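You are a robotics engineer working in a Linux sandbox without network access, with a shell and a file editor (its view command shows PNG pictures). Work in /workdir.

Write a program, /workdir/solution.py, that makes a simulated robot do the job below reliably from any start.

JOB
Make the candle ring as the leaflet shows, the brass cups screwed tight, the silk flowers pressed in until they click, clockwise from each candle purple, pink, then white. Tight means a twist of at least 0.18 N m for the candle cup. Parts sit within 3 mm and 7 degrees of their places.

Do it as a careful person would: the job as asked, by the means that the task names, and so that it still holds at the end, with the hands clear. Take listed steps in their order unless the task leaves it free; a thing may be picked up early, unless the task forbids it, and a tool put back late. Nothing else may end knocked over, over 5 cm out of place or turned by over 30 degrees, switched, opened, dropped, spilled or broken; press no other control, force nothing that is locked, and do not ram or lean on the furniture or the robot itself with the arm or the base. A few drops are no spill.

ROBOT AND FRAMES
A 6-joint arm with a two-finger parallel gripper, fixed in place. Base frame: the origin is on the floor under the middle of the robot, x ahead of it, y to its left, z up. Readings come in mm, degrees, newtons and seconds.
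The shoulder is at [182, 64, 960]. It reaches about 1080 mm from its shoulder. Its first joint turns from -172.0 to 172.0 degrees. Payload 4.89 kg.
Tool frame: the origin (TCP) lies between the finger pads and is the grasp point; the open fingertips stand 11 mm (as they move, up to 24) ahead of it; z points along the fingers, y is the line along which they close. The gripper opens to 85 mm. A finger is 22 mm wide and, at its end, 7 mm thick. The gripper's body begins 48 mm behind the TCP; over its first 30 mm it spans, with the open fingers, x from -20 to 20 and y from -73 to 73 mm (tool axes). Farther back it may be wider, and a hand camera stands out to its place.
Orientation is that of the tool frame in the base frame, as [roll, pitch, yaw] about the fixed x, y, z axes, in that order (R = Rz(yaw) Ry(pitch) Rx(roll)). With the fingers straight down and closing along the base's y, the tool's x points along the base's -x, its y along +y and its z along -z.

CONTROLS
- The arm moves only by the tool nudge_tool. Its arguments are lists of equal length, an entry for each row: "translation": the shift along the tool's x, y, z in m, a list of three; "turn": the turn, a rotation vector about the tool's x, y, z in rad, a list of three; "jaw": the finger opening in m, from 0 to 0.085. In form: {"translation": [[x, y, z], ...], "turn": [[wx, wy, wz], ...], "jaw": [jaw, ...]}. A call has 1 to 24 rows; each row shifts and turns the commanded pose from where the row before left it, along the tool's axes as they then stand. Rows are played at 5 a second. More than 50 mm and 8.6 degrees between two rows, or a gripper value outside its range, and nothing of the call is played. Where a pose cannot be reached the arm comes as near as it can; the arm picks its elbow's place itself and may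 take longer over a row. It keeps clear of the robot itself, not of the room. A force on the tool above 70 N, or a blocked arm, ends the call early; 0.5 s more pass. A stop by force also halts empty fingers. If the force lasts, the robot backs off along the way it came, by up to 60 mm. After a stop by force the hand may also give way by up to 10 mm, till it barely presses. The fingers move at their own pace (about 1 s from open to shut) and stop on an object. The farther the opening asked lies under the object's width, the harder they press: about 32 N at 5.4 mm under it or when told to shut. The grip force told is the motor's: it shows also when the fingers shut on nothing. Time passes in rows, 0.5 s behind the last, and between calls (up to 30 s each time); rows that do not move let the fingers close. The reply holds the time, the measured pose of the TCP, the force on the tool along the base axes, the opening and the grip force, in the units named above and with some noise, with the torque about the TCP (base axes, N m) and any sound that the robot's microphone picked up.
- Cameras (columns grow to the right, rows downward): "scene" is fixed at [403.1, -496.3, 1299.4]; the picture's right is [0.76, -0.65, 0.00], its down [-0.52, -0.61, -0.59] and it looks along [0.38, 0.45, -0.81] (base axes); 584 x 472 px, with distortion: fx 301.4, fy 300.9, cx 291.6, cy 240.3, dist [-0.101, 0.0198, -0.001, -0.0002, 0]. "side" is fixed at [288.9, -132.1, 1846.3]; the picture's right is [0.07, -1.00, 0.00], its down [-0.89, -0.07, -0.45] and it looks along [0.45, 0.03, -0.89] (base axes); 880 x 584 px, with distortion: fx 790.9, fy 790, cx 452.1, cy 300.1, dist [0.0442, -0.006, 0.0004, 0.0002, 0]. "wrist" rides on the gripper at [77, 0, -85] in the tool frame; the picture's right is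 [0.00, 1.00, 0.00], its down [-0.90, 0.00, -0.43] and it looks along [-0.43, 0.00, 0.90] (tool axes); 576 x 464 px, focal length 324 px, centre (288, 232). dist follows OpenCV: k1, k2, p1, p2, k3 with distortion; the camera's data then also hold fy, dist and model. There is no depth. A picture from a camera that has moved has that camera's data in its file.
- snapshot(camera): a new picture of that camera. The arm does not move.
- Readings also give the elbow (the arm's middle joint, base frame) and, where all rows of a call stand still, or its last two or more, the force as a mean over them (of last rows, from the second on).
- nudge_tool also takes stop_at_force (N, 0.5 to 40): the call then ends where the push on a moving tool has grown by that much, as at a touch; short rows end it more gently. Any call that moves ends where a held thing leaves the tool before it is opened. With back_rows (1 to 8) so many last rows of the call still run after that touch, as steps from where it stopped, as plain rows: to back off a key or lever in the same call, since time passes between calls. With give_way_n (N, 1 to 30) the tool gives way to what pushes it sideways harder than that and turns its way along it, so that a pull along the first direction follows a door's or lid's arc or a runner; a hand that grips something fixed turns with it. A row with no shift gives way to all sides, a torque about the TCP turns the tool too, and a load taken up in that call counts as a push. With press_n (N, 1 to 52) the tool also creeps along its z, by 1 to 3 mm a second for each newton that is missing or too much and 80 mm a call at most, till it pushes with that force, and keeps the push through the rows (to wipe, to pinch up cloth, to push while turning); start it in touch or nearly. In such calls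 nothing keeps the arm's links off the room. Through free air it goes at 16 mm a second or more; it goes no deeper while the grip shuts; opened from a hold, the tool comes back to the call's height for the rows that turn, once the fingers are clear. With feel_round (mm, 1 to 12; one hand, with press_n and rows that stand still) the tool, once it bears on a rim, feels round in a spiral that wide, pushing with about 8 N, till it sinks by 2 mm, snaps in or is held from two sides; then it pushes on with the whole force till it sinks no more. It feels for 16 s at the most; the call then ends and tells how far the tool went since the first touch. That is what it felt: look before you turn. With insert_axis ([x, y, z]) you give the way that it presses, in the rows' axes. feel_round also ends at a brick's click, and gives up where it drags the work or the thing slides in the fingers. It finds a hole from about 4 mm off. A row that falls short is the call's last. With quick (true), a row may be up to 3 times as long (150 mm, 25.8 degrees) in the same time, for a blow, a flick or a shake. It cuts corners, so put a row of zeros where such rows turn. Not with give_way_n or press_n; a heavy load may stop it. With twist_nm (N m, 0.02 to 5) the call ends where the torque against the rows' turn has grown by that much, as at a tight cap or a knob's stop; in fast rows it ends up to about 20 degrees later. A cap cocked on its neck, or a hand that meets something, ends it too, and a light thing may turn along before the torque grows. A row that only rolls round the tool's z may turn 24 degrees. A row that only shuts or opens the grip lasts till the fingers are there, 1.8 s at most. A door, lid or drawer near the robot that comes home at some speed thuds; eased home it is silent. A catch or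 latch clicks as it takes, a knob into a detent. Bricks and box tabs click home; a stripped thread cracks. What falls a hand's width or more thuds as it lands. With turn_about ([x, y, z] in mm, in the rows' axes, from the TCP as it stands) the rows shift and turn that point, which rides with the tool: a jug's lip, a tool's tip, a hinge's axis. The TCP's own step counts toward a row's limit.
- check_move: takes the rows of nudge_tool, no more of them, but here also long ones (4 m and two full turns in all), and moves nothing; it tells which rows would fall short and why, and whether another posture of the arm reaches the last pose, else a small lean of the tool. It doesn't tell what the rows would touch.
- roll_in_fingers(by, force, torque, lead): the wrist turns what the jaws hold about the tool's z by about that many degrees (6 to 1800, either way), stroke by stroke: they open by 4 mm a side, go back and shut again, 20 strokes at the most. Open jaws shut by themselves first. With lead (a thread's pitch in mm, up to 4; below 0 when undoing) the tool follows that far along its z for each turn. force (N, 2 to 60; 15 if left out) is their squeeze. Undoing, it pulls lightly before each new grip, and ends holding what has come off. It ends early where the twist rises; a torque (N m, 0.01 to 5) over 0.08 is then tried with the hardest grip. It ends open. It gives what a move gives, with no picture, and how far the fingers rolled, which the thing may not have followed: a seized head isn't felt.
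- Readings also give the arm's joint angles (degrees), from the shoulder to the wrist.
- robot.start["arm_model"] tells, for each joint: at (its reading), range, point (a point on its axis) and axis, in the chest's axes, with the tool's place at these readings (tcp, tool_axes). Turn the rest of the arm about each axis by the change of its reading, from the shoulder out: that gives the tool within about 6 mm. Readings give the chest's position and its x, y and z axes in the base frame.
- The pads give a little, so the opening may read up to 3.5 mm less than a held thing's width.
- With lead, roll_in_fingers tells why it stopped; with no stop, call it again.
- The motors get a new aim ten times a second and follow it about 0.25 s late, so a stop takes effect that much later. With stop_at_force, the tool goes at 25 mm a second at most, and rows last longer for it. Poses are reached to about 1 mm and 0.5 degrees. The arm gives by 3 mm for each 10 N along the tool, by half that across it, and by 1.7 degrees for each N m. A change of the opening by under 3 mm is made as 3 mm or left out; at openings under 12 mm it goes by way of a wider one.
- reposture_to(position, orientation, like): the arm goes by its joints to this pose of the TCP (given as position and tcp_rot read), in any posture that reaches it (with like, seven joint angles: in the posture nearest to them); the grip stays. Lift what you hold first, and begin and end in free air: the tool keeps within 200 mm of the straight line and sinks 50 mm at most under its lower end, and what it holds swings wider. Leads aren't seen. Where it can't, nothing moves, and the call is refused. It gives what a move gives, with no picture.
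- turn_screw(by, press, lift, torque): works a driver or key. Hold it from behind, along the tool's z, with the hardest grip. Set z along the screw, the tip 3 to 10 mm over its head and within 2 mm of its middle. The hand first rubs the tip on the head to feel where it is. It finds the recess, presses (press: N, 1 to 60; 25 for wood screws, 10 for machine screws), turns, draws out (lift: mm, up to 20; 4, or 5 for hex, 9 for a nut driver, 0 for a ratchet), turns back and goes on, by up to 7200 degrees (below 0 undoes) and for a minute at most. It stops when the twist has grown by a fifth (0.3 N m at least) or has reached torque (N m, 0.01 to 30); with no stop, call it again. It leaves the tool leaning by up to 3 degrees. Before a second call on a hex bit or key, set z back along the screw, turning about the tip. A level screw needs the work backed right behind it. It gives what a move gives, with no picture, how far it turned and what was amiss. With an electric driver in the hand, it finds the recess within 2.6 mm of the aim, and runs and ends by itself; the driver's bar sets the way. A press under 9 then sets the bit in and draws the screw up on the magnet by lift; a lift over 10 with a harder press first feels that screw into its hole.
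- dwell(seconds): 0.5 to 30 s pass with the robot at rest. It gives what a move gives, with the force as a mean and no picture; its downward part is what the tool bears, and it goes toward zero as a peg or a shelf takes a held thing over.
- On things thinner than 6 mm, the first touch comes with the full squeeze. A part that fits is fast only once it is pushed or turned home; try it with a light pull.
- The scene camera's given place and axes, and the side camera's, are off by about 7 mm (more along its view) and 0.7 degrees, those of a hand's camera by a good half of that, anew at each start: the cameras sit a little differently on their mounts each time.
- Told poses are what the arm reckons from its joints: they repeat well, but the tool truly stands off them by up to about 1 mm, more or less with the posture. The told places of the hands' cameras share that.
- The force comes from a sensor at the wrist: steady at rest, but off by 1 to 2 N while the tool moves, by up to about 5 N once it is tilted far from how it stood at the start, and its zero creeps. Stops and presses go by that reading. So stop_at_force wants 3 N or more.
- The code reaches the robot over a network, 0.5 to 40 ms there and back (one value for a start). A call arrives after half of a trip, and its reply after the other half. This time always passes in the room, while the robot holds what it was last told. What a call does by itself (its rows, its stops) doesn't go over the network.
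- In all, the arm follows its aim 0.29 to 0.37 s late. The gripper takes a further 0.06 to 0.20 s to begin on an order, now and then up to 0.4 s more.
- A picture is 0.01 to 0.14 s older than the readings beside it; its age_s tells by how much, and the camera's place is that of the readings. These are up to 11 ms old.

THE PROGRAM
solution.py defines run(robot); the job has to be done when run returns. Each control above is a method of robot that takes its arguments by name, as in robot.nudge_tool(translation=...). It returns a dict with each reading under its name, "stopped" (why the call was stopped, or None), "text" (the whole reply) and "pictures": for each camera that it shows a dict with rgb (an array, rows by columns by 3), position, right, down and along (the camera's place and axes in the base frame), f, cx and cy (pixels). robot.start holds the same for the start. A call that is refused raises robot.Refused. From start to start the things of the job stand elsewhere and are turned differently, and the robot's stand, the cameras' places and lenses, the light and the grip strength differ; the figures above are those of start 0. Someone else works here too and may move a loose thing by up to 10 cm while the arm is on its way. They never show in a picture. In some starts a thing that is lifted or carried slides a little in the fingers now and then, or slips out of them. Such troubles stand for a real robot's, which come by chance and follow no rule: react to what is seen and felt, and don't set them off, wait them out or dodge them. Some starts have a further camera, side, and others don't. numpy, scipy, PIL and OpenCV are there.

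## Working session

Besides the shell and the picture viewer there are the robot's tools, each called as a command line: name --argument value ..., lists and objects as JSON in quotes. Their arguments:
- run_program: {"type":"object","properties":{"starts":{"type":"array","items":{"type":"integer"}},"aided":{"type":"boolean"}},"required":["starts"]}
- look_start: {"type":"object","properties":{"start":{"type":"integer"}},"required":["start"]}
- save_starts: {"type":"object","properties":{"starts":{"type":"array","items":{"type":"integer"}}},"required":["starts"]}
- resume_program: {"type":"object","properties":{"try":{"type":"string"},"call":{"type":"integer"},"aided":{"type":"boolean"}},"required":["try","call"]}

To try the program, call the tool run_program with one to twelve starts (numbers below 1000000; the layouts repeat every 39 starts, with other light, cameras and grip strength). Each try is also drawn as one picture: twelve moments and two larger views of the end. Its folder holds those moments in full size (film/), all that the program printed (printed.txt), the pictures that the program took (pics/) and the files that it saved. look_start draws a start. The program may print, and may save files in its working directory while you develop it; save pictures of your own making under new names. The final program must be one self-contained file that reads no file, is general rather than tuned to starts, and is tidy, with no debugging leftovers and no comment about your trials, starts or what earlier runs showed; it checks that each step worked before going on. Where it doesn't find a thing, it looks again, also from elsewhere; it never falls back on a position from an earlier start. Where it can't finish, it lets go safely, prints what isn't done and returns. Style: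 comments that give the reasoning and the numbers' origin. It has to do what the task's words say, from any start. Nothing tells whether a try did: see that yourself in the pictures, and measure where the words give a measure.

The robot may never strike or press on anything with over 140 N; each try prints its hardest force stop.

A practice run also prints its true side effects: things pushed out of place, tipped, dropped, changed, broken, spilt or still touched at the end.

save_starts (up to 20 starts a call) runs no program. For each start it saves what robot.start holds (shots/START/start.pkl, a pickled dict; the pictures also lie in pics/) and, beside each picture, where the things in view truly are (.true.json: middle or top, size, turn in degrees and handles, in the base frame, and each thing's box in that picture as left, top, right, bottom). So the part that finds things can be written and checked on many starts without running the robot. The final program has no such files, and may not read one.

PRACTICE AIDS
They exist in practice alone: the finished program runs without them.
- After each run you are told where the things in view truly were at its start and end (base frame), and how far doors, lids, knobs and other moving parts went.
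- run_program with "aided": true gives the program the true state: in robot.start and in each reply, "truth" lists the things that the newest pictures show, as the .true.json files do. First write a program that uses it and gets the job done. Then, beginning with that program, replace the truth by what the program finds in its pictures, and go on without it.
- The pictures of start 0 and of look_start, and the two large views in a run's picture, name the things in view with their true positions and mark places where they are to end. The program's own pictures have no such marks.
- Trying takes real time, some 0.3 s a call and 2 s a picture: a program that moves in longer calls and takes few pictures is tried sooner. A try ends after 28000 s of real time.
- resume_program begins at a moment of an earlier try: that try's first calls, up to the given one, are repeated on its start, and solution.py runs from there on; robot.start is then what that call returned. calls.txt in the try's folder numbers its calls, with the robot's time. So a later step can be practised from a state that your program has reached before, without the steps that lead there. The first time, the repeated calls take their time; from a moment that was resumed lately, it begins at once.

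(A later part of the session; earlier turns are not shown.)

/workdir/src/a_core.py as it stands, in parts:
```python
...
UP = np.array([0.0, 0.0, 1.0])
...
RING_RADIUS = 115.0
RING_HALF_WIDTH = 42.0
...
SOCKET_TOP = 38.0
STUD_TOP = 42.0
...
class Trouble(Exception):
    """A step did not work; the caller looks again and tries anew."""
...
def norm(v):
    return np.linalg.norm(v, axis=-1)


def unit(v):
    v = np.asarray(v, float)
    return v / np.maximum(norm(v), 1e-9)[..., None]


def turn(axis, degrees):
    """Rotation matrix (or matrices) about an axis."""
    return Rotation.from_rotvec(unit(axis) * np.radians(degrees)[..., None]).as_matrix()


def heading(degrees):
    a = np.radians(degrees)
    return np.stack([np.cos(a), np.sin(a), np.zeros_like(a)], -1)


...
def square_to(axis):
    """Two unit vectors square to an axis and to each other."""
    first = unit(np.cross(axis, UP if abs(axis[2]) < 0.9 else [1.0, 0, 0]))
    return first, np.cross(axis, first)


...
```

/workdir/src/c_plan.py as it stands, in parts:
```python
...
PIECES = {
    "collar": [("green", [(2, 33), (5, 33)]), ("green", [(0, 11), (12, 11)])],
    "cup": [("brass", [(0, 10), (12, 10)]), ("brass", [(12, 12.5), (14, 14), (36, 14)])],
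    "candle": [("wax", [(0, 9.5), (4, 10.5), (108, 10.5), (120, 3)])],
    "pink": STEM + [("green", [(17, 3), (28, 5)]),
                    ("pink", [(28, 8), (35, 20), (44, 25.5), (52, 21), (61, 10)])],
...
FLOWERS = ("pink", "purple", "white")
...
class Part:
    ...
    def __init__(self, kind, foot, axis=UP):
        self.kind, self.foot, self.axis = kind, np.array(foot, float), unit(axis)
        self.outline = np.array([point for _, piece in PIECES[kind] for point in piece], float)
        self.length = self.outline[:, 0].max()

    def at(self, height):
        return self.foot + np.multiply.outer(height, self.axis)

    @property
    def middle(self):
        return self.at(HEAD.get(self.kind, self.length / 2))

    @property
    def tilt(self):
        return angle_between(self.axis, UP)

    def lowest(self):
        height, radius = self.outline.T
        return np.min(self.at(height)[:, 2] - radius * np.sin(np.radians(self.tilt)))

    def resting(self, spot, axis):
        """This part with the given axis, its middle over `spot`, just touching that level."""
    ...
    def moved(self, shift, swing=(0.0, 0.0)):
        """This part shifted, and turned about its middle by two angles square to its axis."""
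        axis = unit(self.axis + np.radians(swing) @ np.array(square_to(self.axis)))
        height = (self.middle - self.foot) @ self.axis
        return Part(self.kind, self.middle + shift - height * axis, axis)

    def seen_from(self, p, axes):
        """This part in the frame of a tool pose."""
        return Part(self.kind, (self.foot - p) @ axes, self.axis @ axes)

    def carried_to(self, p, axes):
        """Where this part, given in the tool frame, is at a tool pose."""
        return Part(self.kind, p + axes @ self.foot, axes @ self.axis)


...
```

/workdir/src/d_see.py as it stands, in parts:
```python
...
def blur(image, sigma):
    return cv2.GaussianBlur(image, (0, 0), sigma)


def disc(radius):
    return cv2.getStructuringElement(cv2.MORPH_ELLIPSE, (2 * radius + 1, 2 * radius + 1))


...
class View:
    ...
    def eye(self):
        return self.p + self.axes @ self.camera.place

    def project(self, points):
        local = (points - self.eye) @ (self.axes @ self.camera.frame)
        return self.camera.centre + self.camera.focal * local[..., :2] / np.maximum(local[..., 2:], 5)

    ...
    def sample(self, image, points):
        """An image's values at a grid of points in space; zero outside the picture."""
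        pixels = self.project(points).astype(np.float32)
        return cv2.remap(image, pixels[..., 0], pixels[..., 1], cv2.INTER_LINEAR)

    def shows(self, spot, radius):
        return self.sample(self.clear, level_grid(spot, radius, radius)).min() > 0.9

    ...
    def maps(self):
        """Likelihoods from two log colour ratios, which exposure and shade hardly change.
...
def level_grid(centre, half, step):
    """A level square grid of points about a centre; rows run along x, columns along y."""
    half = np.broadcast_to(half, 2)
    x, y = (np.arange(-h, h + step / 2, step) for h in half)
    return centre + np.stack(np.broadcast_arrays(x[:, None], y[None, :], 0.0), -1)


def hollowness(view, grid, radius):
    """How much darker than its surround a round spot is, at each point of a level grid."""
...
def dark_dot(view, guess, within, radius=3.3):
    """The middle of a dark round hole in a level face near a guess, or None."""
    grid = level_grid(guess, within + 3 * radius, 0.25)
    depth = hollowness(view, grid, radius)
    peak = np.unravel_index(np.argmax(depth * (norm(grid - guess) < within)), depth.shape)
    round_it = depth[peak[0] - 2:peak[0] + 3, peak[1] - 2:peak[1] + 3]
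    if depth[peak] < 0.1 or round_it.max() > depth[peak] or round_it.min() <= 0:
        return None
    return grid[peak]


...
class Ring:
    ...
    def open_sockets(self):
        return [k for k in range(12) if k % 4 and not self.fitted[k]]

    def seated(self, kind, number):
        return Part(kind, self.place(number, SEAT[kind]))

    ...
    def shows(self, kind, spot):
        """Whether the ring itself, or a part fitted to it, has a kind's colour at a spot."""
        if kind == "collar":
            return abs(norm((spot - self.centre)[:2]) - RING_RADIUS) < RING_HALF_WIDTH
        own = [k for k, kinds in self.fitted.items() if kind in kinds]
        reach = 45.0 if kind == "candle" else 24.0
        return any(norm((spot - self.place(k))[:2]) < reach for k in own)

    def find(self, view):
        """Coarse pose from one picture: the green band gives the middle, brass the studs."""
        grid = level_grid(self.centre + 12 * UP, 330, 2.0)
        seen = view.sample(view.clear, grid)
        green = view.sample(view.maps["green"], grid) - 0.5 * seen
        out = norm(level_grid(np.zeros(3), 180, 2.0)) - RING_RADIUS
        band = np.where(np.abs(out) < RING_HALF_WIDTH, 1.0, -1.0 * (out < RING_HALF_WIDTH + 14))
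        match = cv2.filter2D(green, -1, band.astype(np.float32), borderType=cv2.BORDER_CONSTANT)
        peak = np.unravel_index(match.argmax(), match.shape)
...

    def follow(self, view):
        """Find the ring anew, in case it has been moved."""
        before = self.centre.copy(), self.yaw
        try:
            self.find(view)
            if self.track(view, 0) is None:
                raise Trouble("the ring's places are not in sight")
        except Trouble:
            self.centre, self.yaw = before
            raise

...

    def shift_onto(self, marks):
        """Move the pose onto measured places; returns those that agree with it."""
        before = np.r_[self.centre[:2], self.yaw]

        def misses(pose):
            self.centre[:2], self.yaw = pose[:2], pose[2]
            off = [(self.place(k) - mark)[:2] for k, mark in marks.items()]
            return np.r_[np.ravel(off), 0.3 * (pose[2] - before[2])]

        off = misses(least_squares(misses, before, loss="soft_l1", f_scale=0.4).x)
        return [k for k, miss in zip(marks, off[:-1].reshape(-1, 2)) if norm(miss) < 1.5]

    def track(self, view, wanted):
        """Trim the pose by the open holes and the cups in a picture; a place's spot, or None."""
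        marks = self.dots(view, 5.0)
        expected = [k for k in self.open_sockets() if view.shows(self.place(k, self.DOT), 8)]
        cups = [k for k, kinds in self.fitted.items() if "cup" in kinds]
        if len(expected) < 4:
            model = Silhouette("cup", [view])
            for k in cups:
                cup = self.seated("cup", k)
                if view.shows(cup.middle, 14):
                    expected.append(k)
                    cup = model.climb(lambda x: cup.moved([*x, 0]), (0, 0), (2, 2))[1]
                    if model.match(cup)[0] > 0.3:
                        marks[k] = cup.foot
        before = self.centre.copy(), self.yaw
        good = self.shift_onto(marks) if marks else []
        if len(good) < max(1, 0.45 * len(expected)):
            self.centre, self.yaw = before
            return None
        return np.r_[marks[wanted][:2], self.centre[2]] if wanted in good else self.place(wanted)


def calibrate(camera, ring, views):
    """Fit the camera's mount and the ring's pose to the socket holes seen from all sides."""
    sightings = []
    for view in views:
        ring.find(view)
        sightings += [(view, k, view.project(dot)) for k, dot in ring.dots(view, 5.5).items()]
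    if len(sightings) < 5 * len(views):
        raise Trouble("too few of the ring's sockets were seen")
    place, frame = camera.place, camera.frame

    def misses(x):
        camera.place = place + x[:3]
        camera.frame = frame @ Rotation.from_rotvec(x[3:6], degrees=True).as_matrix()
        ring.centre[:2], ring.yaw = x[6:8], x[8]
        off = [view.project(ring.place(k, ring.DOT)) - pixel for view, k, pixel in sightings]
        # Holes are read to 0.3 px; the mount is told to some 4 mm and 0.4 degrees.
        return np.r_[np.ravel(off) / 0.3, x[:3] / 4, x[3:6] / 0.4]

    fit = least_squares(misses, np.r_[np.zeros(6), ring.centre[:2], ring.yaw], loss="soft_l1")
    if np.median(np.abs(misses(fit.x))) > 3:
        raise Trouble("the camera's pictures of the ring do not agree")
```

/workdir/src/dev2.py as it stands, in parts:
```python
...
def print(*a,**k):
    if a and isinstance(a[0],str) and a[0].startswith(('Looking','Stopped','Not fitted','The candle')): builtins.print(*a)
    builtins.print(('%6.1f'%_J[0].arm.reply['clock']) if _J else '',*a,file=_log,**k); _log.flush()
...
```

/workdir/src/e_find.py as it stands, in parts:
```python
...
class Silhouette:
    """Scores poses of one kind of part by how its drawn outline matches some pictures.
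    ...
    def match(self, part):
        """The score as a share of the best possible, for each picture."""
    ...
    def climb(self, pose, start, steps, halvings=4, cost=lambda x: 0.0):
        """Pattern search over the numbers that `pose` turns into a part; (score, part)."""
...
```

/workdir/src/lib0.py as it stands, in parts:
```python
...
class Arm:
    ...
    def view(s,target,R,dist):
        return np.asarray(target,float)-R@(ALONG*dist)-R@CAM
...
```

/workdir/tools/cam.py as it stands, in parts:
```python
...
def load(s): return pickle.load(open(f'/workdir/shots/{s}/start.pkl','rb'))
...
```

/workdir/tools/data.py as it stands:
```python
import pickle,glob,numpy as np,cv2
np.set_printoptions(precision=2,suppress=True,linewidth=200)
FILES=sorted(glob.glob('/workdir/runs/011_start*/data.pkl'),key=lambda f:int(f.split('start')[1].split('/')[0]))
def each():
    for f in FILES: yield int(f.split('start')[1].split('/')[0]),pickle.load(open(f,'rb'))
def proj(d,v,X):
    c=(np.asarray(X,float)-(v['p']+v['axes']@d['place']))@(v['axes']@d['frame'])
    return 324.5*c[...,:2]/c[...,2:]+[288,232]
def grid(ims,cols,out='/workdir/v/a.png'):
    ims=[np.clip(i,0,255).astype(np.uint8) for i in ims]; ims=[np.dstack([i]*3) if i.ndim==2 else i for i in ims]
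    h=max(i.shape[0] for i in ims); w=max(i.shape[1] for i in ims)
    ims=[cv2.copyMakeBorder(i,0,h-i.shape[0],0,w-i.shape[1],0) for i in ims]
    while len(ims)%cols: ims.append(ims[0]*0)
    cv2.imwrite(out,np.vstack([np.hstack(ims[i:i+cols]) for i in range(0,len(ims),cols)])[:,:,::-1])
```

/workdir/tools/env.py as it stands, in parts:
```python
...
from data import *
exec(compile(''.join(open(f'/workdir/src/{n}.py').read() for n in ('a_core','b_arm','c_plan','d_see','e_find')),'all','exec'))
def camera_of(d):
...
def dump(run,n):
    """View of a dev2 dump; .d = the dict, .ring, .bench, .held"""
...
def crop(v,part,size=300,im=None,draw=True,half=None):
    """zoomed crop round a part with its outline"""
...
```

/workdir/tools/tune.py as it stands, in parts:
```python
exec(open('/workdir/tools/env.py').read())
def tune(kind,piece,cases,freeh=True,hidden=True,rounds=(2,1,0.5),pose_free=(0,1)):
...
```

```bash
cd /workdir && sed -n '120,130p;160,232p;380,396p;442,456p' runs/013_start2/log.txt | cut -c1-330
```

```text
 797.6 gauge () -> 0.75 V61 held [21.2 -0.8 46.1] ax [-28.7   3.5 -49.5] 
 800.6 hover (<pink [ 651.  -199.8  763.7] t0.0 y0> 46.00 ) -> <S 40.9 [ 651.4 -205.   814.2] z[ 0.1  0.5 -0.9]>  
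 800.6 track (V62 2) -> [ 651.09 -199.68  739.7 ] [ 592.4 -100.8] 0.81 
 806.2 touch ([ -0.  -0. -21.] 3.50 1.50) -> True [ 652.4 -204.2  825.1] F[2.0, 0.1, -1.6] M[0.19, -0.3, -0.05] w50.4 ['stopped in row 7: the force on the tool changed by as much as was asked'] 
 809.7    reply [ 651.5 -203.4  814.2] F[0.1, -0.6, -0.3] M[0.06, -0.21, 0.02] w50.4 ['the tool went since the first touch: [-0.5, 0.7, -0.7]', 'heard: snap', 'stopped in row 2: it sank and bears again, or is held from two sides']
 809.7 feel_for_hole (4 9) -> None [ 651.5 -203.4  814.2] F[0.1, -0.6, -0.3] M[0.06, -0.21, 0.02] w50.4 ['the tool went since the first touch: [-0.5, 0.7, -0.7]', 'heard: snap', 'stopped in row 2: it sank and bears again, or is held from two sides'] 
 809.7 insert (2) -> True  
 810.8 unload () -> None [ 651.4 -203.4  814.2] F[-1.0, 0.1, -1.7] M[-0.14, -0.5, 0.04] w50.4 [] 
 810.8 press_home () -> True  
 814.2 in_place (((pink 2))) -> ((pink 2)) V63 
 814.2 fit_part (pink 2) -> None  
 904.5 fit_part (pink 10) -> None  
 912.2 fit (purple [ 470.32 -604.28  768.7 ] (V76 V77)) -> ([0.62 0.52] <purple [ 469.8 -604.3  739.7] t0.0 y0>)  
 916.7 recentre (<purple [ 469.8 -604.3  739.7] t0.0 y0> (V78)) -> ([0.6] <purple [ 472.1 -603.5  739.7] t0.0 y0>)  
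 927.3 pick (<purple [ 469.8 -604.3  739.7] t0.0 y0> <G sl30 w52>) -> None w55.4 held <purple [14.  -0.  34.4] t150.0 y180> 
 931.7 track (V79 0) -> [707.45 -99.88 739.7 ] [ 592.5 -101.2] 0.67 
 931.7 gauge () -> 0.38 V79 held [14.1  0.3 34.4] ax [-35.9   3.8 -44.5] 
 936.7 hover (<purple [ 692.7 -157.6  763.7] t0.0 y0> 46.00 ) -> <S 20.6 [ 692.3 -146.6  799.2] z[-0.1 -0.6 -0.8]>  
 936.7 track (V80 1) -> [ 692.64 -157.98  739.7 ] [ 592.8 -100.9] 0.24 
 940.4 touch ([ -0.  -0. -21.] 3.50 1.50) -> True [ 692.  -147.6  809.2] F[1.2, 0.0, -2.3] M[-0.21, 0.14, -0.12] w55.4 ['stopped in row 8: the force on the tool changed by as much as was asked'] 
 948.1    reply [ 692.1 -150.6  799.4] F[2.9, -2.4, -0.4] M[0.14, 0.26, -0.02] w55.4 ['the tool went since the first touch: [0.1, -2.0, -3.0]', 'heard: snap', 'stopped in row 2: it sank and bears again, or is held from two sides']
 948.1 feel_for_hole (4 9) -> None [ 692.1 -150.6  799.4] F[2.9, -2.4, -0.4] M[0.14, 0.26, -0.02] w55.4 ['the tool went since the first touch: [0.1, -2.0, -3.0]', 'heard: snap', 'stopped in row 2: it sank and bears again, or is held from two sides'] 
 948.1 insert (1) -> True  
 949.2 unload () -> None [ 691.9 -150.6  799.4] F[1.4, 0.9, -7.0] M[0.0, 0.64, -0.19] w55.4 [] 
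 949.2 press_home () -> True  
 952.2 in_place (((purple 1))) -> ((purple 1)) V81 
 952.2 fit_part (purple 1) -> None  
 959.5 fit (purple [ 578.32 -612.28  768.7 ] (V82 V83)) -> ([0.54 0.62] <purple [ 579.3 -612.3  739.7] t0.0 y0>)  
 963.9 recentre (<purple [ 579.3 -612.3  739.7] t0.0 y0> (V84)) -> ([0.52] <purple [ 576.8 -613.8  739.7] t0.0 y0>)  
 970.9 pick (<purple [ 579.3 -612.3  739.7] t0.0 y0> <G sl30 w52>) -> None w56.5 held <purple [14.8  0.  34.9] t150.1 y-180> 
 974.8 track (V85 0) -> [707.31 -98.76 739.7 ] [ 592.3 -100.4] 0.83 
 974.8 gauge () -> 0.75 V85 held [14.8  0.8 34.9] ax [-35.3  -1.6 -45.1] 
 978.3 hover (<purple [ 493.6 -159.4  763.7] t0.0 y0> 46.00 ) -> <S 9.2 [ 492.2 -149.6  800.3] z[ 0.1 -0.6 -0.8]>  
 978.3 track (V86 5) -> [ 494.46 -160.08  739.7 ] [ 593.5 -101.6] 0.58 
 986.9 touch ([ -0.  -0. -21.] 3.50 1.50) -> True [ 493.3 -152.1  805. ] F[1.5, -0.3, -1.7] M[-0.2, 0.15, -0.12] w56.5 ['stopped in row 11: the force on the tool changed by as much as was asked'] 
 986.9 insert (5) -> True  
 989.1 touch ([ -0.  -0. -20.] 15.70 1.00) -> True [ 493.1 -152.   804.4] F[1.1, -1.1, -0.8] M[-0.18, 0.05, -0.1] w56.5 ['stopped in row 9: the force on the tool changed by as much as was asked'] 
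 992.7 touch ([ -0.  -0. -20.] 26.80 1.00) -> True [ 493.3 -153.8  800.6] F[0.5, -4.1, -1.9] M[-0.38, 0.11, -0.11] w56.5 ['stopped in row 15: the force on the tool changed by as much as was asked'] 
 997.0    reply [ 492.7 -155.5  798.1] F[-2.4, -2.9, -1.6] M[-0.25, 0.12, -0.04] w56.2 ['heard: snap', 'stopped in row 19: the force on the tool changed by as much as was asked']
 997.0 touch ([ -0.  -0. -20.] 39.90 1.00) -> True [ 492.7 -155.5  798.1] F[-2.4, -2.9, -1.6] M[-0.25, 0.12, -0.04] w56.2 ['heard: snap', 'stopped in row 19: the force on the tool changed by as much as was asked'] 
 997.0 unload () -> None [ 492.7 -155.5  798.1] F[-2.4, -2.9, -1.6] M[-0.25, 0.12, -0.04] w56.2 ['heard: snap', 'stopped in row 19: the force on the tool changed by as much as was asked'] 
 997.0 press_home () -> True  
1003.1 in_place (((purple 5))) -> ((purple 5)) V88 
1003.1 fit_part (purple 5) -> None  
1012.7 fit (purple [ 458.32 -321.78  774.7 ] (V89 V90)) -> ([0.74 0.74] <purple [ 458.3 -322.8  745.7] t0.0 y0>)  
1017.4 recentre (<purple [ 458.3 -322.8  745.7] t0.0 y0> (V91)) -> ([0.75] <purple [ 460.3 -322.8  745.7] t0.0 y0>)  
1032.2 pick (<purple [ 458.3 -322.8  745.7] t0.0 y0> <G sl30 w52>) -> None w54.7 held <purple [15.1 -0.  34.7] t150.3 y180> 
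1037.2 track (V92 0) -> [707.66 -98.2  739.7 ] [592.7 -99.9] 0.87 
1037.2 gauge () -> 0.94 V92 held [15.1 -0.9 34.7] ax [-33.7   1.5 -46.3] 
1041.2 hover (<purple [590.9  15.  763.7] t0.0 y0> 46.00 ) -> <S 23.3 [582.9  13.2 800.6] z[ 0.6  0.2 -0.8]>  
1041.2 track (V93 9) -> [589.53  15.14 739.7 ] [ 592.1 -100.4] 0.92 
1044.4 touch ([ -0.  -0. -21.] 3.50 1.50) -> True [581.6  13.3 814. ] F[0.7, 1.0, 0.5] M[-0.13, 0.02, -0.07] w52.6 ['stopped in row 6: the force on the tool changed by as much as was asked'] 
1054.6    reply [577.6  17.3 806.7] F[1.3, 0.2, 1.0] M[-0.01, -0.07, 0.0] w52.6 ['the tool went since the first touch: [-3.9, 4.0, -7.1]', 'stopped in row 2: it sank and bears again, or is held from two sides']
1054.6 feel_for_hole (4 9) -> None [577.6  17.3 806.7] F[1.3, 0.2, 1.0] M[-0.01, -0.07, 0.0] w52.6 ['the tool went since the first touch: [-3.9, 4.0, -7.1]', 'stopped in row 2: it sank and bears again, or is held from two sides'] 
1054.6 insert (9) -> True  
1056.4 touch ([ -0.  -0. -20.] 9.24 1.00) -> True [577.4  17.3 806.7] F[0.2, 0.2, 0.7] M[-0.01, -0.06, -0.02] w52.6 ['stopped in row 6: the force on the tool changed by as much as was asked'] 
1060.0 touch ([ -0.  -0. -20.] 27.70 1.00) -> True [574.3  21.4 801.6] F[-1.9, 3.8, 1.6] M[0.0, 0.1, -0.01] w47.2 ['stopped in row 16: the force on the tool changed by as much as was asked'] 
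1064.7    reply [570.6  23.8 797.1] F[-5.2, 1.1, 4.9] M[-0.13, 0.12, -0.04] w44.6 ['stopped in row 19: the held thing left the tool']
1064.7  ! touch ([ -0.  -0. -20.] 38.80 1.00) the part slipped out
1064.7  ! press_home () the part slipped out
1064.7  ! fit_part (purple 9) the part slipped out
1064.7 Looking again: the part slipped out.
1071.3  ! hover (<purple [ 689.4 -300.4  741.1] t51.6 y0> 30 ) the purple is not in the fingers as meant
1071.3  ! put_down (<purple [ 689.4 -300.4  741.1] t51.6 y0>) the purple is not in the fingers as meant
1074.5 recover () -> None  
1093.7 track (V96 0) -> [707.75 -99.72 739.7 ] [ 592.8 -101.1] 0.68 
1093.7 follow (V96) -> None  
1093.7 survey ((V94 V95 V96 V97 V98 V99) ) -> True V100 0.66<candle [635.3 201.9 747.7] t0.0 y0> 0.65<candle [637.8 121.4 747.7] t0.0 y0> 0.62<candle [632.8 281.4 747.7] t0.0 y0> 0.29<purple [ 702.7 -326.7  744. ] t60.0 y20> 0.78<white [ 462.8 -486.1  745.7] t0.0 y0> 0.76<white [ 624.8 -400.6  745.7] t0.0 y0> 0.75<white [ 540.3 
1103.8 fit (purple [ 726.26 -318.08  758.48] (V101 V102)) -> ([0.55 0.52] <purple [ 703.4 -327.   741.3] t55.0 y26>)  
1107.4 recentre (<purple [ 703.4 -327.   741.3] t55.0 y26> (V103)) -> ([0.62] <purple [ 703.2 -327.5  741.3] t55.0 y26>)  
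1121.1 pick (<purple [ 703.4 -327.   741.3] t55.0 y26> <G sl30 w52>) -> None w50.8 held <purple [14.3 -0.  34.9] t149.8 y180> 
1123.9 track (V104 0) -> [708.09 -99.47 739.7 ] [ 593.1 -100.8] 0.66 
1123.9 gauge () -> 1.88 V104 held [15.6 -1.3 35.6] ax [-37.3   0.8 -43.5] 
1127.8 hover (<purple [591.8  14.2 763.7] t0.0 y0> 46.00 ) -> <S 20.2 [580.7  12.2 800.9] z[ 0.6  0.2 -0.8]>  
1127.8 track (V105 9) -> [591.84  14.06 739.7 ] [ 593.2 -100.9] 0.67 
1134.0 touch ([ -0.  -0. -21.] 3.50 1.50) -> True [581.3  12.  807.4] F[1.5, 1.0, -0.6] M[-0.13, 0.03, -0.08] w50.8 ['stopped in row 10: the force on the tool changed by as much as was asked'] 
1134.0 insert (9) -> True  
1136.6 touch ([ -0.  -0. -20.] 16.30 1.00) -> True [581.5  11.8 805.9] F[3.5, -0.5, 1.3] M[-0.15, 0.12, -0.1] w50.8 ['stopped in row 10: the force on the tool changed by as much as was asked'] 
1139.7 touch ([ -0.  -0. -20.] 26.40 1.00) -> True [582.6  11.9 804.7] F[6.0, 1.2, -0.4] M[-0.09, -0.05, -0.09] w50.8 ['stopped in row 13: the force on the tool changed by as much as was asked'] 
1139.7 Looking again: 40.1 is not a number from 0.5 to 40.
1145.3 hover (<purple [ 570.5 -105.9  741.1] t51.6 y0> 30 ) -> <S 26.1 [ 592.6 -105.   773. ] z[-0.2 -0.  -1. ]>  
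1149.2 touch ([ -0.  -0. -34.] 3 1.50) -> True [ 592.2 -104.6  772.5] F[0.2, -1.1, 0.3] M[0.12, 0.0, -0.03] w50.8 ['stopped in row 12: the force on the tool changed by as much as was asked'] 
1153.1 put_down (<purple [ 570.5 -105.9  741.1] t51.6 y0>) -> <purple [ 570.1 -105.4  740.6] t51.6 y-0>  
1153.1 recover () -> None  
1624.2 feel_length () -> None  
1628.3 track (V165 0) -> [705.28 -96.39 739.7 ] [590.3 -98.4] 0.98 
1628.3 gauge () -> 1.20 V165 held [19.7 -2.9 32.3] ax [-44.5   3.2 -36. ] 
1632.8 hover (<purple [588.3  16.6 763.7] t0.0 y0> 46.00 ) -> <S 8.7 [575.6  16.4 799.4] z[ 0.8  0.1 -0.6]>  
1632.8 track (V166 9) -> [588.83  16.87 739.7 ] [590.9 -98.1] 1.02 
1640.4 touch ([ -0.  -0. -21.] 3.50 1.50) -> True [577.4  16.4 813.5] F[1.8, 1.1, -1.1] M[-0.1, -0.15, -0.14] w50.4 ['stopped in row 6: the force on the tool changed by as much as was asked'] 
1646.1    reply [580.   17.  800.6] F[0.6, 0.3, 0.4] M[-0.04, -0.15, -0.05] w50.4 ['the tool went since the first touch: [3.0, 0.4, -12.8]', 'stopped in row 2: it sank and bears again, or is held from two sides']
1646.1 feel_for_hole (4 9) -> None [580.   17.  800.6] F[0.6, 0.3, 0.4] M[-0.04, -0.15, -0.05] w50.4 ['the tool went since the first touch: [3.0, 0.4, -12.8]', 'stopped in row 2: it sank and bears again, or is held from two sides'] 
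1646.1 insert (9) -> True  
1647.8 touch ([ -0.  -0. -20.] 9.95 1.00) -> True [580.1  17.  800.9] F[1.0, 1.4, 1.5] M[-0.17, -0.09, -0.16] w50.4 ['stopped in row 6: the force on the tool changed by as much as was asked'] 
1650.8 touch ([ -0.  -0. -20.] 25.30 1.00) -> True [580.2  17.1 801. ] F[2.5, 0.8, 1.7] M[-0.08, -0.1, -0.07] w50.4 ['stopped in row 13: the force on the tool changed by as much as was asked'] 
1654.5    reply [581.9  17.1 799.3] F[1.0, 1.2, 0.6] M[-0.04, -0.06, -0.14] w50.4 ['heard: snap', 'stopped in row 16: the force on the tool changed by as much as was asked']
1654.5 touch ([ -0.  -0. -20.] 37.10 1.00) -> True [581.9  17.1 799.3] F[1.0, 1.2, 0.6] M[-0.04, -0.06, -0.14] w50.4 ['heard: snap', 'stopped in row 16: the force on the tool changed by as much as was asked'] 
1654.5 unload () -> None [581.9  17.1 799.3] F[1.0, 1.2, 0.6] M[-0.04, -0.06, -0.14] w50.4 ['heard: snap', 'stopped in row 16: the force on the tool changed by as much as was asked'] 
1654.5 press_home () -> True  
1662.8 in_place (((purple 9))) -> ((purple 9)) V168 
1662.8 fit_part (purple 9) -> None  [2.1s]
1816.2 fit (candle [636.92 121.74 811.2 ] (V187 V188)) -> ([0.72 0.73] <candle [638.9 122.7 747.7] t0.0 y0>)  
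1819.5 recentre (<candle [638.9 122.7 747.7] t0.0 y0> (V189)) -> ([0.81] <candle [637.2 123.2 747.7] t0.0 y0>)  
1830.1 pick (<candle [638.9 122.7 747.7] t0.0 y0> <G sl0 w21>) -> None w20.9 held <candle [  1.   -0.1 113.7] t179.7 y162> 
1833.1 track (V190 0) -> [707.44 -96.56 739.7 ] [591.1 -97.8] 0.75 
1833.1 gauge () -> 1.25 V190 held [ -0.2  -0.5 113.7] ax [  2.7   0.1 -57.2] 
1835.1 hover (<candle [706.1 -96.3 787.7] t0.0 y0> 54.00 ) -> <S 122.6 [ 707.7 -101.2  901.2] z[-0.  0. -1.]>  
1835.1 track (V191 0) -> [706.08 -98.02 739.7 ] [591.2 -98.7] 0.38 
1841.8 touch ([ -0.  -0. -29.] 3.50 1.50) -> True [ 707.1 -102.5  922.2] F[0.2, -1.0, -0.3] M[0.13, 0.0, -0.01] w20.9 ['stopped in row 7: the force on the tool changed by as much as was asked'] 
1860.1 feel_for_hole (4 9) -> None [704.  -94.9 900.7] F[0.2, -3.2, 7.8] M[-0.07, 0.13, -0.02] w20.9 ['the tool went since the first touch: [-3.4, 7.7, -5.7]'] 
1860.1 insert (0) -> True  
1861.8 touch ([-0. -0. -6.] 8 1.00) -> True [704.5 -94.7 900.8] F[1.1, -0.9, 0.4] M[0.09, 0.02, 0.0] w20.9 ['stopped in row 6: the force on the tool changed by as much as was asked'] 
1861.8 unload () -> None [704.5 -94.7 900.8] F[1.1, -0.9, 0.4] M[0.09, 0.02, 0.0] w20.9 ['stopped in row 6: the force on the tool changed by as much as was asked'] 
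1864.8 in_place (((candle 0))) -> ((candle 0)) V192 
1864.8 fit_part (candle 0) -> None  
1872.2 fit (candle [638.42 204.24 811.2 ] (V193 V194)) -> ([0.59 0.71] <candle [635.9 202.2 747.7] t0.0 y0>)  
```

```bash
cd /workdir && grep -n "rolled" runs/013_start2/log.txt | cut -c1-420 | head -4; cat > /tmp/g.py <<'E'
exec(open('/workdir/tools/env.py').read())
np.set_printoptions(precision=1,suppress=True)
def gauge(v,stiff,W=3.0):
    held,camera=v.held,v.camera; plumb=v.d['plumb']
    line = unit(held.foot - camera.place)
    doubt = np.eye(3) - 0.9 * np.outer(plumb, plumb)
    ways = np.array([doubt @ way / (way @ doubt @ way) for way in square_to(line)])
    Silhouette.STEM_WEIGHT=W
    model = Silhouette(held.kind, [v])
    def pose(x):
        part = held.moved(np.zeros(3), x[2:])
        part.foot = held.foot + x[:2] @ ways
        return part.carried_to(v.p, v.axes)
    part = model.climb(pose, np.zeros(4), (3, 3, 6, 6), 5, lambda x: stiff * x[2:] @ x[2:])[1]
    f=part.seen_from(v.p,v.axes)
    return model.match(part)[0],f,part
ims=[]
for run,ns in (('013_start2',[61,67,73,79,85,92,104,116,135,162,172,178,184,190,196,197,208]),):
  for n in ns:
    v=dump(run,n); out='%d %s '%(n,v.held.kind)
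    for stiff in ((1,3,8) if v.held.kind in FLOWERS else (3,12,40)):
        m,f,part=gauge(v,stiff)
        out+='| %.2f d%s s%s '%(m,f.foot-v.held.foot,(f.axis-v.held.axis)@np.array([unit(np.cross([0,1,0],v.held.axis)),[0,1,0]]).T*57.3)
        if stiff in (3,12) and len(ims)<ns.index(n)+1: ims.append(crop(v,part,230))
    print(out)
grid(ims,6)
E
python /tmp/g.py
```

```text
60: 309.3    reply [708.2 -99.2 815.2] F[0.4, -0.2, -0.2] M[0.03, 0.02, -0.01] w42.1 ['fingers rolled: 900.0', 'strokes: 6']
61: 360.1    reply [707.5 -98.8 815.3] F[-0.2, -0.4, 0.1] M[0.05, -0.05, 0.0] w42.8 ['fingers rolled: 521.0', 'strokes: 6', 'stopped: the twist at the wrist rose to the torque asked for']
81: 487.2    reply [ 536.4 -199.8  817. ] F[-0.3, -0.7, 0.0] M[0.1, -0.07, -0.02] w41.8 ['fingers rolled: 900.0', 'strokes: 6']
82: 539.5    reply [ 536.1 -200.3  816.7] F[-0.1, -0.8, -0.2] M[0.08, -0.04, -0.01] w41.8 ['fingers rolled: 521.0', 'strokes: 6', 'stopped: the twist at the wrist rose to the torque asked for']
61 pink | 0.73 d[-0.  -0.8  0. ] s[-0.   3.4] | 0.73 d[-0.  -0.8  0. ] s[-0.   3.4] | 0.72 d[-0.  -0.8  0. ] s[-0.  3.] 
67 pink | 0.77 d[-1.   1.9  0.4] s[-2.3 -1.1] | 0.77 d[-1.   1.9  0.4] s[-2.3 -1.1] | 0.77 d[-1.   1.9  0.4] s[-1.5 -0.7] 
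73 pink | 0.80 d[-0.5 -0.4  0.2] s[-2.2  1.5] | 0.80 d[-0.5 -0.4  0.2] s[-2.2  1.5] | 0.80 d[-0.5 -0.4  0.2] s[-2.2  1.5] 
79 purple | 0.77 d[ 0.   0.7 -0. ] s[2.2 2.3] | 0.77 d[-0.2  1.3  0.1] s[ 1.5 -0.4] | 0.77 d[-0.2  1.3  0.1] s[ 1.5 -0.4] 
85 purple | 0.76 d[ 0.   0.4 -0. ] s[3.  1.1] | 0.76 d[ 0.   0.4 -0. ] s[3.  1.1] | 0.75 d[ 0.   0.7 -0. ] s[2.3 0.7] 
92 purple | 0.63 d[-0.6 -1.1  0.2] s[-1.1  1.9] | 0.64 d[-0.6 -0.9  0.2] s[-0.4  1.1] | 0.63 d[-0.6 -1.1  0.2] s[-0.4  0.7] 
104 purple | 0.70 d[ 1.2 -0.5  0.6] s[ 1.5 -3. ] | 0.70 d[ 1.  -0.5  0.5] s[ 1.5 -1.9] | 0.69 d[ 0.8 -0.8  0.4] s[ 0.4 -1.5] 
116 purple | 0.69 d[ 0.5 -0.   0.2] s[-1.5 -2.6] | 0.73 d[ 1.  -0.6  0.4] s[ 2.6 -0. ] | 0.73 d[ 1.  -0.6  0.4] s[ 2.6 -0. ] 
135 purple | 0.68 d[ 0.9 -1.6  0.5] s[-0.7  0. ] | 0.68 d[ 0.9 -1.6  0.5] s[-0.7  0. ] | 0.68 d[ 0.9 -1.6  0.5] s[-0.7  0. ] 
162 purple | 0.72 d[ 0.4 -0.   0.1] s[-0.7 -3. ] | 0.72 d[ 0.5 -0.2  0.2] s[-0.4 -1.9] | 0.74 d[ 0.7 -0.4  0.2] s[ 1.5 -1.5] 
172 white | 0.71 d[-0.5  0.4  0.2] s[7.8 0.1] | 0.70 d[-1.5  0.3  0.6] s[4.5 0. ] | 0.70 d[-1.5  0.1  0.6] s[3. 0.] 
178 white | 0.63 d[-2.  -0.1  0.8] s[ 2.6 -0. ] | 0.63 d[-1.7 -0.2  0.7] s[ 2.6 -0. ] | 0.63 d[-2.  -0.2  0.8] s[ 1.1 -0. ] 
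184 white | 0.72 d[-2.2 -0.1  0.9] s[ 0.7 -0.7] | 0.72 d[-2.2 -0.1  0.9] s[ 0.7 -0.7] | 0.72 d[-2.2 -0.1  0.9] s[ 0.7 -0.7] 
190 candle | 0.93 d[-1. -0. -0.] s[-0. -0.] | 0.93 d[-1. -0. -0.] s[-0. -0.] | 0.93 d[-1. -0. -0.] s[-0. -0.] 
196 candle | 0.93 d[0.2 0.  0. ] s[0. 0.] | 0.93 d[0.2 0.  0. ] s[0. 0.] | 0.93 d[0.2 0.  0. ] s[0. 0.] 
197 candle | 0.92 d[-6.7  1.1 -0.3] s[0. 0.] | 0.92 d[-6.7  1.1 -0.3] s[0. 0.] | 0.92 d[-6.7  1.1 -0.3] s[0. 0.] 
208 candle | 0.92 d[-2.  -0.  -0.1] s[ 0. -0.] | 0.92 d[-2.  -0.  -0.1] s[ 0. -0.] | 0.92 d[-2.  -0.  -0.1] s[ 0. -0.] 
```

View /workdir/v/a.png

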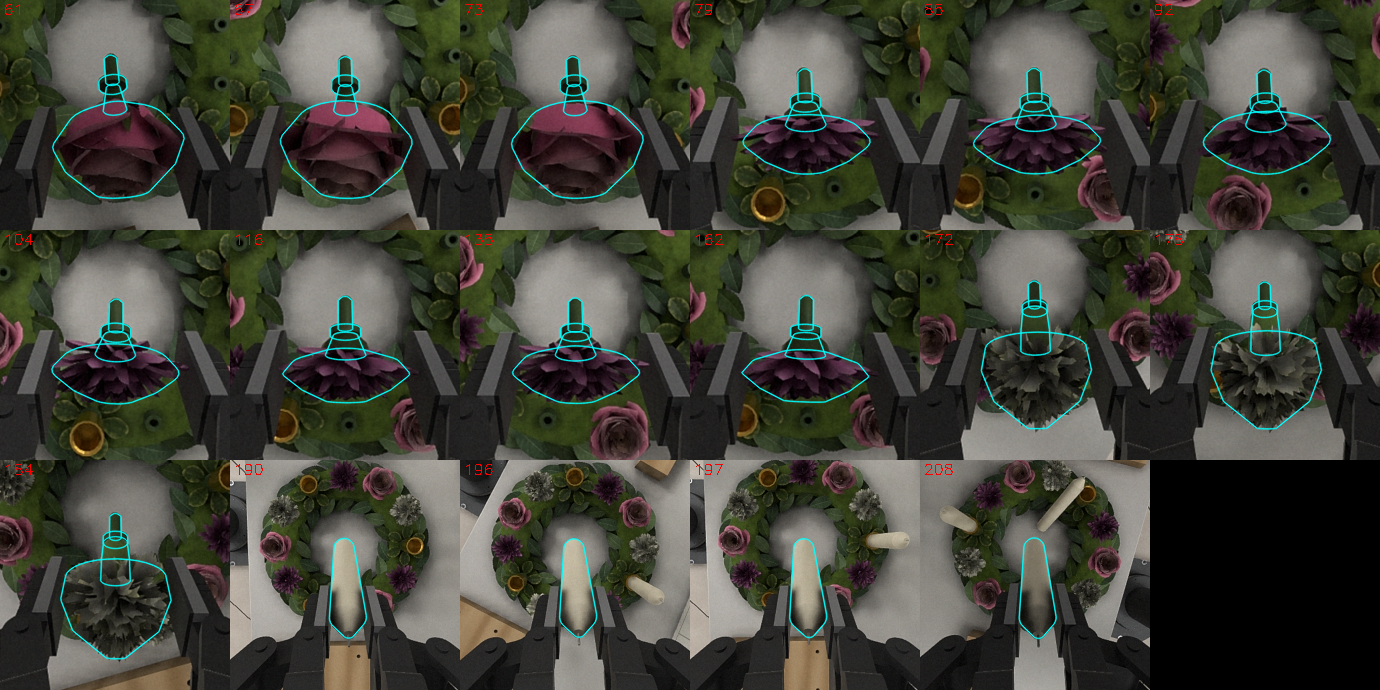

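```bash
cd /workdir && cat > /tmp/ed.py <<'E'
def sub(f,a,b,n=1):
    p='/workdir/src/'+f+'.py'; s=open(p).read()
    assert s.count(a)>=1, ('missing',a[:60])
    assert n!=1 or s.count(a)==1, ('several',a[:60])
    open(p,'w').write(s.replace(a,b))
def between(f,a,b,new):
    p='/workdir/src/'+f+'.py'; s=open(p).read()
    i=s.index(a); j=s.index(b,i) if b else len(s)
    open(p,'w').write(s[:i]+new+s[j:])
E
cp /tmp/ed.py tools/ed.py
cat > /tmp/e1.py <<'E'
exec(open('/workdir/tools/ed.py').read())
sub('d_see','''    peak = np.unravel_index(np.argmax(depth * (norm(grid - guess) < within)), depth.shape)
''','''    peak = np.unravel_index(np.argmax(np.where(norm(grid - guess) < within, depth, -np.inf)),
                            depth.shape)
''')
between('d_see','    def find(self, view):','    def follow(self, view):','''    def landmarks(self):
        """The cup or flower at each place that has one."""
        return {k: self.seated(kind, k) for k, kinds in self.fitted.items() for kind in kinds
                if kind == "cup" or kind in FLOWERS}

    def find(self, view):
        """Coarse pose from one picture: the band gives the middle, what stands on it the turn."""
        landmarks = self.landmarks()
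        colours = {"green", "brass"} | {part.colour for part in landmarks.values()}
        grid = level_grid(self.centre + 12 * UP, 330, 2.0)
        seen = view.sample(view.clear, grid)
        covered = view.sample(np.max([view.maps[name] for name in colours], 0), grid) - 0.5 * seen
        out = norm(level_grid(np.zeros(3), 180, 2.0)) - RING_RADIUS
        band = np.where(np.abs(out) < RING_HALF_WIDTH, 1.0, -1.0 * (out < RING_HALF_WIDTH + 14))
        match = cv2.filter2D(covered, -1, band.astype(np.float32), borderType=cv2.BORDER_CONSTANT)
        peak = np.unravel_index(match.argmax(), match.shape)
        if match[peak] < 0.12 * np.abs(band).sum():
            raise Trouble("the ring is not in sight")
        self.centre[:2] = grid[peak][:2]

        # Then try all turns, and shifts of up to 16 mm, for the right look of all twelve places.
        def evidence(place):
            if place in landmarks:
                part = landmarks[place]
                grid = level_grid(np.r_[self.centre[:2], part.middle[2]], 140, 1.0)
                shown = blur(view.sample(view.maps[part.colour], grid), 9.0)
                return shown * (2 if part.kind == "cup" else 1)
            if place % 4:
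                dots = hollowness(view, level_grid(self.centre + self.DOT * UP, 140, 1.0), 3.3)
                return blur(cv2.dilate(np.clip(dots, 0, 0.25), disc(1)), 1.0) * 4
            grid = level_grid(self.centre + (STUD_TOP - 5) * UP, 140, 1.0)
            return 2 * blur(view.sample(view.maps["brass"], grid), 3.0)

        yaws = self.yaw + np.arange(-60, 60, 0.5)
        votes = np.zeros((len(yaws), 33, 33))
        for place in range(12):
            image = evidence(place)
            corners = (RING_RADIUS * heading(yaws - 30 * place)[:, :2] + 124).round().astype(int)
            votes += [image[i:i + 33, j:j + 33] for i, j in corners]
        best = np.unravel_index(votes.argmax(), votes.shape)
        if votes[best] < 1.5:
            raise Trouble("the ring's studs are not in sight")
        self.yaw = yaws[best[0]]
        self.centre[:2] += np.array(best[1:]) - 16.0

''')
between('d_see','    def shift_onto(self, marks):','def calibrate(','''    def shift_onto(self, marks):
        """Move the pose onto measured places, each (spot, its error); those that then agree."""
        before = np.r_[self.centre[:2], self.yaw]

        def misses(pose):
            self.centre[:2], self.yaw = pose[:2], pose[2]
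            off = [(self.place(k) - spot)[:2] / error for k, (spot, error) in marks.items()]
            return np.r_[np.ravel(off), 0.7 * (pose[2] - before[2])]

        off = misses(least_squares(misses, before, loss="soft_l1").x)
        return [k for k, miss in zip(marks, off[:-1].reshape(-1, 2)) if norm(miss) < 3.5]

    def track(self, view, wanted):
        """Trim the pose by the holes, cups and flowers in a picture; a place's spot, or None."""
        marks = {k: (dot, 0.4) for k, dot in self.dots(view, 5.0).items()}
        expected = [k for k in self.open_sockets() if view.shows(self.place(k, self.DOT), 8)]
        if len(marks) < 4:
            for k, part in self.landmarks().items():
                if view.shows(part.middle, 14):
                    expected.append(k)
                    model = Silhouette(part.kind, [view], self.centre[2] + SOCKET_TOP + 15 * (k % 4 > 0))
                    found = model.climb(lambda x: part.moved([*x, 0]), (0, 0), (2, 2), 3)[1]
                    if model.match(found)[0] > 0.3 and norm(found.foot - part.foot) < 8:
                        marks[k] = (found.foot, 0.6 if part.kind == "cup" else 1.2)
        before = self.centre.copy(), self.yaw
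        good = self.shift_onto(marks) if marks else []
        if len(good) < max(1, 0.45 * len(expected)):
            self.centre, self.yaw = before
            return None
        if wanted in good and wanted % 4:
            return np.r_[marks[wanted][0][:2], self.centre[2]]
        return self.place(wanted)


''')
sub('c_plan','''    @property
    def tilt(self):''','''    @property
    def colour(self):
        return PIECES[self.kind][-1][0]

    @property
    def tilt(self):''')
E
python /tmp/e1.py && cat > /tmp/r.py <<'E'
exec(open('/workdir/tools/env.py').read())
import glob,time,copy
np.set_printoptions(precision=1,suppress=True)
run=sys.argv[1]; rng=np.random.default_rng(0)
for f in sorted(glob.glob(f'/workdir/runs/{run}/v*.pkl')):
    n=int(f[-7:-4]); by=pickle.load(open(f,'rb'))['by']
    tag='gauge' if 'gauge' in by else 'insert' if 'insert' in by else None
    if not tag or (110<n<160): continue
    v=dump(run,n); r0=copy.deepcopy(v.ring); t=time.time()
    ok=r0.track(v,0) is not None; t=time.time()-t
    out='%d %s %s %s %s %.1f (%.1fs)'%(n,tag,v.held.kind,ok,r0.centre[:2]-v.ring.centre[:2],r0.yaw-v.ring.yaw,t)
    r=copy.deepcopy(r0); r.centre[:2]+=2.5*heading(rng.uniform(0,360))[:2]
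    ok=r.track(v,0) is not None; out+=' | small %s %s %.1f'%(ok,r.centre[:2]-r0.centre[:2],r.yaw-r0.yaw)
    r=copy.deepcopy(r0); r.centre[:2]+=rng.uniform(12,60)*heading(rng.uniform(0,360))[:2]
    if r.track(v,0) is not None: out+=' | FALSE'
    if tag=='gauge':
        r=copy.deepcopy(r0); r.centre[:2]+=90*heading(rng.uniform(0,360))[:2]; r.yaw+=rng.uniform(-20,20)
        try: r.follow(v); out+=' | follow %s %.1f'%(r.centre[:2]-r0.centre[:2],r.yaw-r0.yaw)
        except Trouble as e: out+=' | %s'%e
    print(out)
E
python /tmp/r.py 013_start2
```

```text
16 gauge collar True [-0.5 -0.3] 0.1 (0.0s) | small True [-0. -0.] -0.0 | follow [ 0. -0.] -0.0
17 insert collar True [0.1 0.6] -0.1 (0.0s) | small True [-0.1 -0.1] -0.0
21 gauge collar True [ 0.4 -0. ] 0.0 (0.0s) | small True [-0.  0.] 0.0 | follow [-0. -0.] 0.0
22 insert collar True [ 0.1 -0.3] 0.0 (0.0s) | small True [0. 0.] 0.0
26 gauge collar True [-0.   0.3] 0.0 (0.0s) | small True [ 0. -0.] -0.0 | follow [-0. -0.] 0.0
27 insert collar True [-0.3 -0.4] 0.0 (0.0s) | small True [-0.1 -0. ] -0.0
34 gauge cup True [0.3 0.3] -0.0 (0.0s) | small True [0.  0.1] -0.0 | follow [0.1 0. ] -0.0
35 insert cup True [-0.   0.2] 0.0 (0.0s) | small True [ 0.  -0.1] 0.0
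43 gauge cup True [ 0.  -0.1] -0.1 (0.0s) | small True [ 0.  -0.1] 0.0 | follow [ 0. -0.] -0.0
44 insert cup True [ 0.2 -0.3] 0.2 (0.0s) | small True [-0.   0.1] 0.0
55 gauge cup True [-0.2  0. ] -0.1 (0.0s) | small True [ 0. -0.] 0.0 | follow [ 0.1 -0. ] -0.0
56 insert cup True [-0.  -0.4] 0.0 (0.0s) | small True [-0.1 -0. ] 0.0
61 gauge pink True [-0.2 -0.9] 0.0 (0.0s) | small True [-0.2 -0. ] 0.1 | follow [-0.2  0.1] 0.1
62 insert pink True [-0.1 -0.2] 0.2 (0.1s) | small True [ 0.1 -0.1] -0.0
67 gauge pink True [ 0.  -0.1] -0.0 (0.0s) | small True [-0.  -0.1] -0.0 | follow [0. 0.] 0.0
68 insert pink True [-0.1 -0.4] -0.2 (0.0s) | small True [0.3 0. ] -0.0
73 gauge pink True [-0.1  0.5] 0.2 (0.0s) | small True [-0.1  0.1] 0.1 | follow [ 0.2 -0.2] -0.2
74 insert pink True [ 0.4 -0.1] -0.0 (0.0s) | small True [-0.2  0.1] -0.1
79 gauge purple True [-0.1 -0.4] -0.1 (0.0s) | small True [-0.1 -0. ] 0.0 | follow [-0.1 -0. ] -0.0
80 insert purple True [0.5 0.4] -0.7 (0.0s) | small True [-0.1 -0.1] 0.1
85 gauge purple True [-0.5  0.5] 0.6 (0.0s) | small True [-0. -0.] 0.0 | follow [0.  0.1] 0.1
86 insert purple False [0. 0.] 0.0 (0.1s) | small True [ 1.3 -1.8] 0.0
92 gauge purple True [-0.6  1.7] 0.4 (0.1s) | small True [-0.  0.] 0.0 | follow [-0.1 -0. ] 0.0
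93 insert purple True [-1.  -0.3] 0.1 (0.0s) | small True [0.1 0.1] -0.1
104 gauge purple True [0.3 0.3] -0.0 (0.0s) | small True [0.  0.1] -0.0 | follow [-0. -0.] -0.0
105 insert purple True [ 0.3 -0.3] 0.1 (0.0s) | small False [0.3 2.5] 0.0
162 gauge purple True [-0.1 -0.2] 0.1 (0.1s) | small True [0.1 0.1] 0.0 | follow [0.  0.1] 0.0
163 insert purple False [0. 0.] 0.0 (0.1s) | small False [-0.3 -2.5] 0.0
164 gauge purple True [-1.4  0.3] 0.2 (0.1s) | small True [ 0. -0.] 0.0 | follow [ 0.1 -0.1] -0.0
165 gauge purple True [-0.3 -0.3] 0.2 (0.1s) | small True [-0.1 -0. ] -0.1 | follow [-0.1  0.1] -0.1
166 insert purple False [0. 0.] 0.0 (0.1s) | small True [-1.5  0.5] -0.0
172 gauge white True [-0.   0.2] -0.0 (0.1s) | small True [-0.1 -0.1] 0.0 | follow [-0.1 -0.2] 0.1
173 insert white True [0.5 0.5] -0.1 (0.1s) | small True [-0. -0.] 0.0
178 gauge white True [-1.2 -0.7] -0.1 (0.1s) | small True [-0.   0.2] 0.0 | follow [-0.3 -0.4] -0.2
179 insert white True [-0.9 -0.9] -0.6 (0.1s) | small True [-0.4 -0.3] -0.1
184 gauge white True [1.4 1.3] 0.7 (0.1s) | small True [-0.1  0.1] 0.0 | follow [0.1 0.1] -0.0
185 insert white True [-1.   0.8] -0.2 (0.1s) | small True [ 0.2 -0.8] 0.1
190 gauge candle True [0.3 1.4] -0.6 (0.2s) | small True [ 0.1 -0.1] 0.0 | follow [-0.2  0.1] 0.0
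191 insert candle True [0.1 0. ] -0.5 (0.1s) | small True [-0.2  0. ] 0.2
196 gauge candle True [-0.1 -0.3] 0.2 (0.1s) | small True [ 0.2 -0. ] 0.1 | follow [-0.  -0.1] 0.1
197 gauge candle True [0.6 1.2] 0.0 (0.1s) | small True [0. 0.] -0.0 | follow [-0. -0.] 0.0
208 gauge candle True [-2.2  1.1] -0.5 (0.1s) | small True [ 0.2 -0.1] -0.1 | follow [ 0.2 -0.1] -0.0
```

```bash
cd /workdir && cat > /tmp/r2.py <<'E'
exec(open('/workdir/tools/env.py').read())
np.set_printoptions(precision=1,suppress=True)
ims=[]
for n in map(int,sys.argv[2:]):
    v=dump(sys.argv[1],n); r=v.ring; im=(v.rgb*1.5).clip(0,255).astype(np.uint8)
    d=r.dots(v,5.0); exp=[k for k in r.open_sockets() if v.shows(r.place(k,r.DOT),8)]
    print(n,v.d['todo'],{k:(x-r.place(k))[:2] for k,x in d.items()},exp)
    for k,part in r.landmarks().items():
        if v.shows(part.middle,14):
            model = Silhouette(part.kind, [v], r.centre[2] + SOCKET_TOP + 15 * (k % 4 > 0))
            found = model.climb(lambda x: part.moved([*x, 0]), (0, 0), (2, 2), 3)[1]
            print('   ',k,part.kind,'%.2f'%model.match(found)[0],(found.foot-part.foot)[:2])
    for k in range(12):
        p=v.project(r.place(k,r.DOT)).round().astype(int); cv2.circle(im,tuple(map(int,p)),3,(0,255,255),1); cv2.putText(im,str(k),tuple(map(int,p+5)),0,0.5,(255,255,0),1)
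    ims.append(im)
grid(ims,2)
E
python /tmp/r2.py 013_start2 86 105 163 166
```

```text
86 [('purple', 5)] {3: array([ 1.4, -1.9]), 5: array([-3.6, -0.7])} [3, 5]
    4 cup 0.91 [-1.  2.]
    6 pink 0.76 [ 1.5 -3. ]
105 [('purple', 9)] {11: array([ 2.1, -0.1])} [9, 11]
    0 cup 0.95 [-0.5  0. ]
    8 cup 0.88 [-0.5 -0.5]
163 [('purple', 9)] {9: array([0.4, 3.4]), 11: array([ 4.1, -1.4])} [9, 11]
    0 cup 0.94 [-3.   1.5]
    1 purple 0.44 [ 4.  -3.5]
    8 cup 0.83 [-3.   0.5]
    10 pink 0.35 [-2.5  0.5]
166 [('purple', 9)] {11: array([3.4, 0.4])} [9, 11]
    0 cup 0.96 [0.5 0. ]
    8 cup 0.83 [-2.5  0.5]
    10 pink 0.60 [-2. -2.]
```

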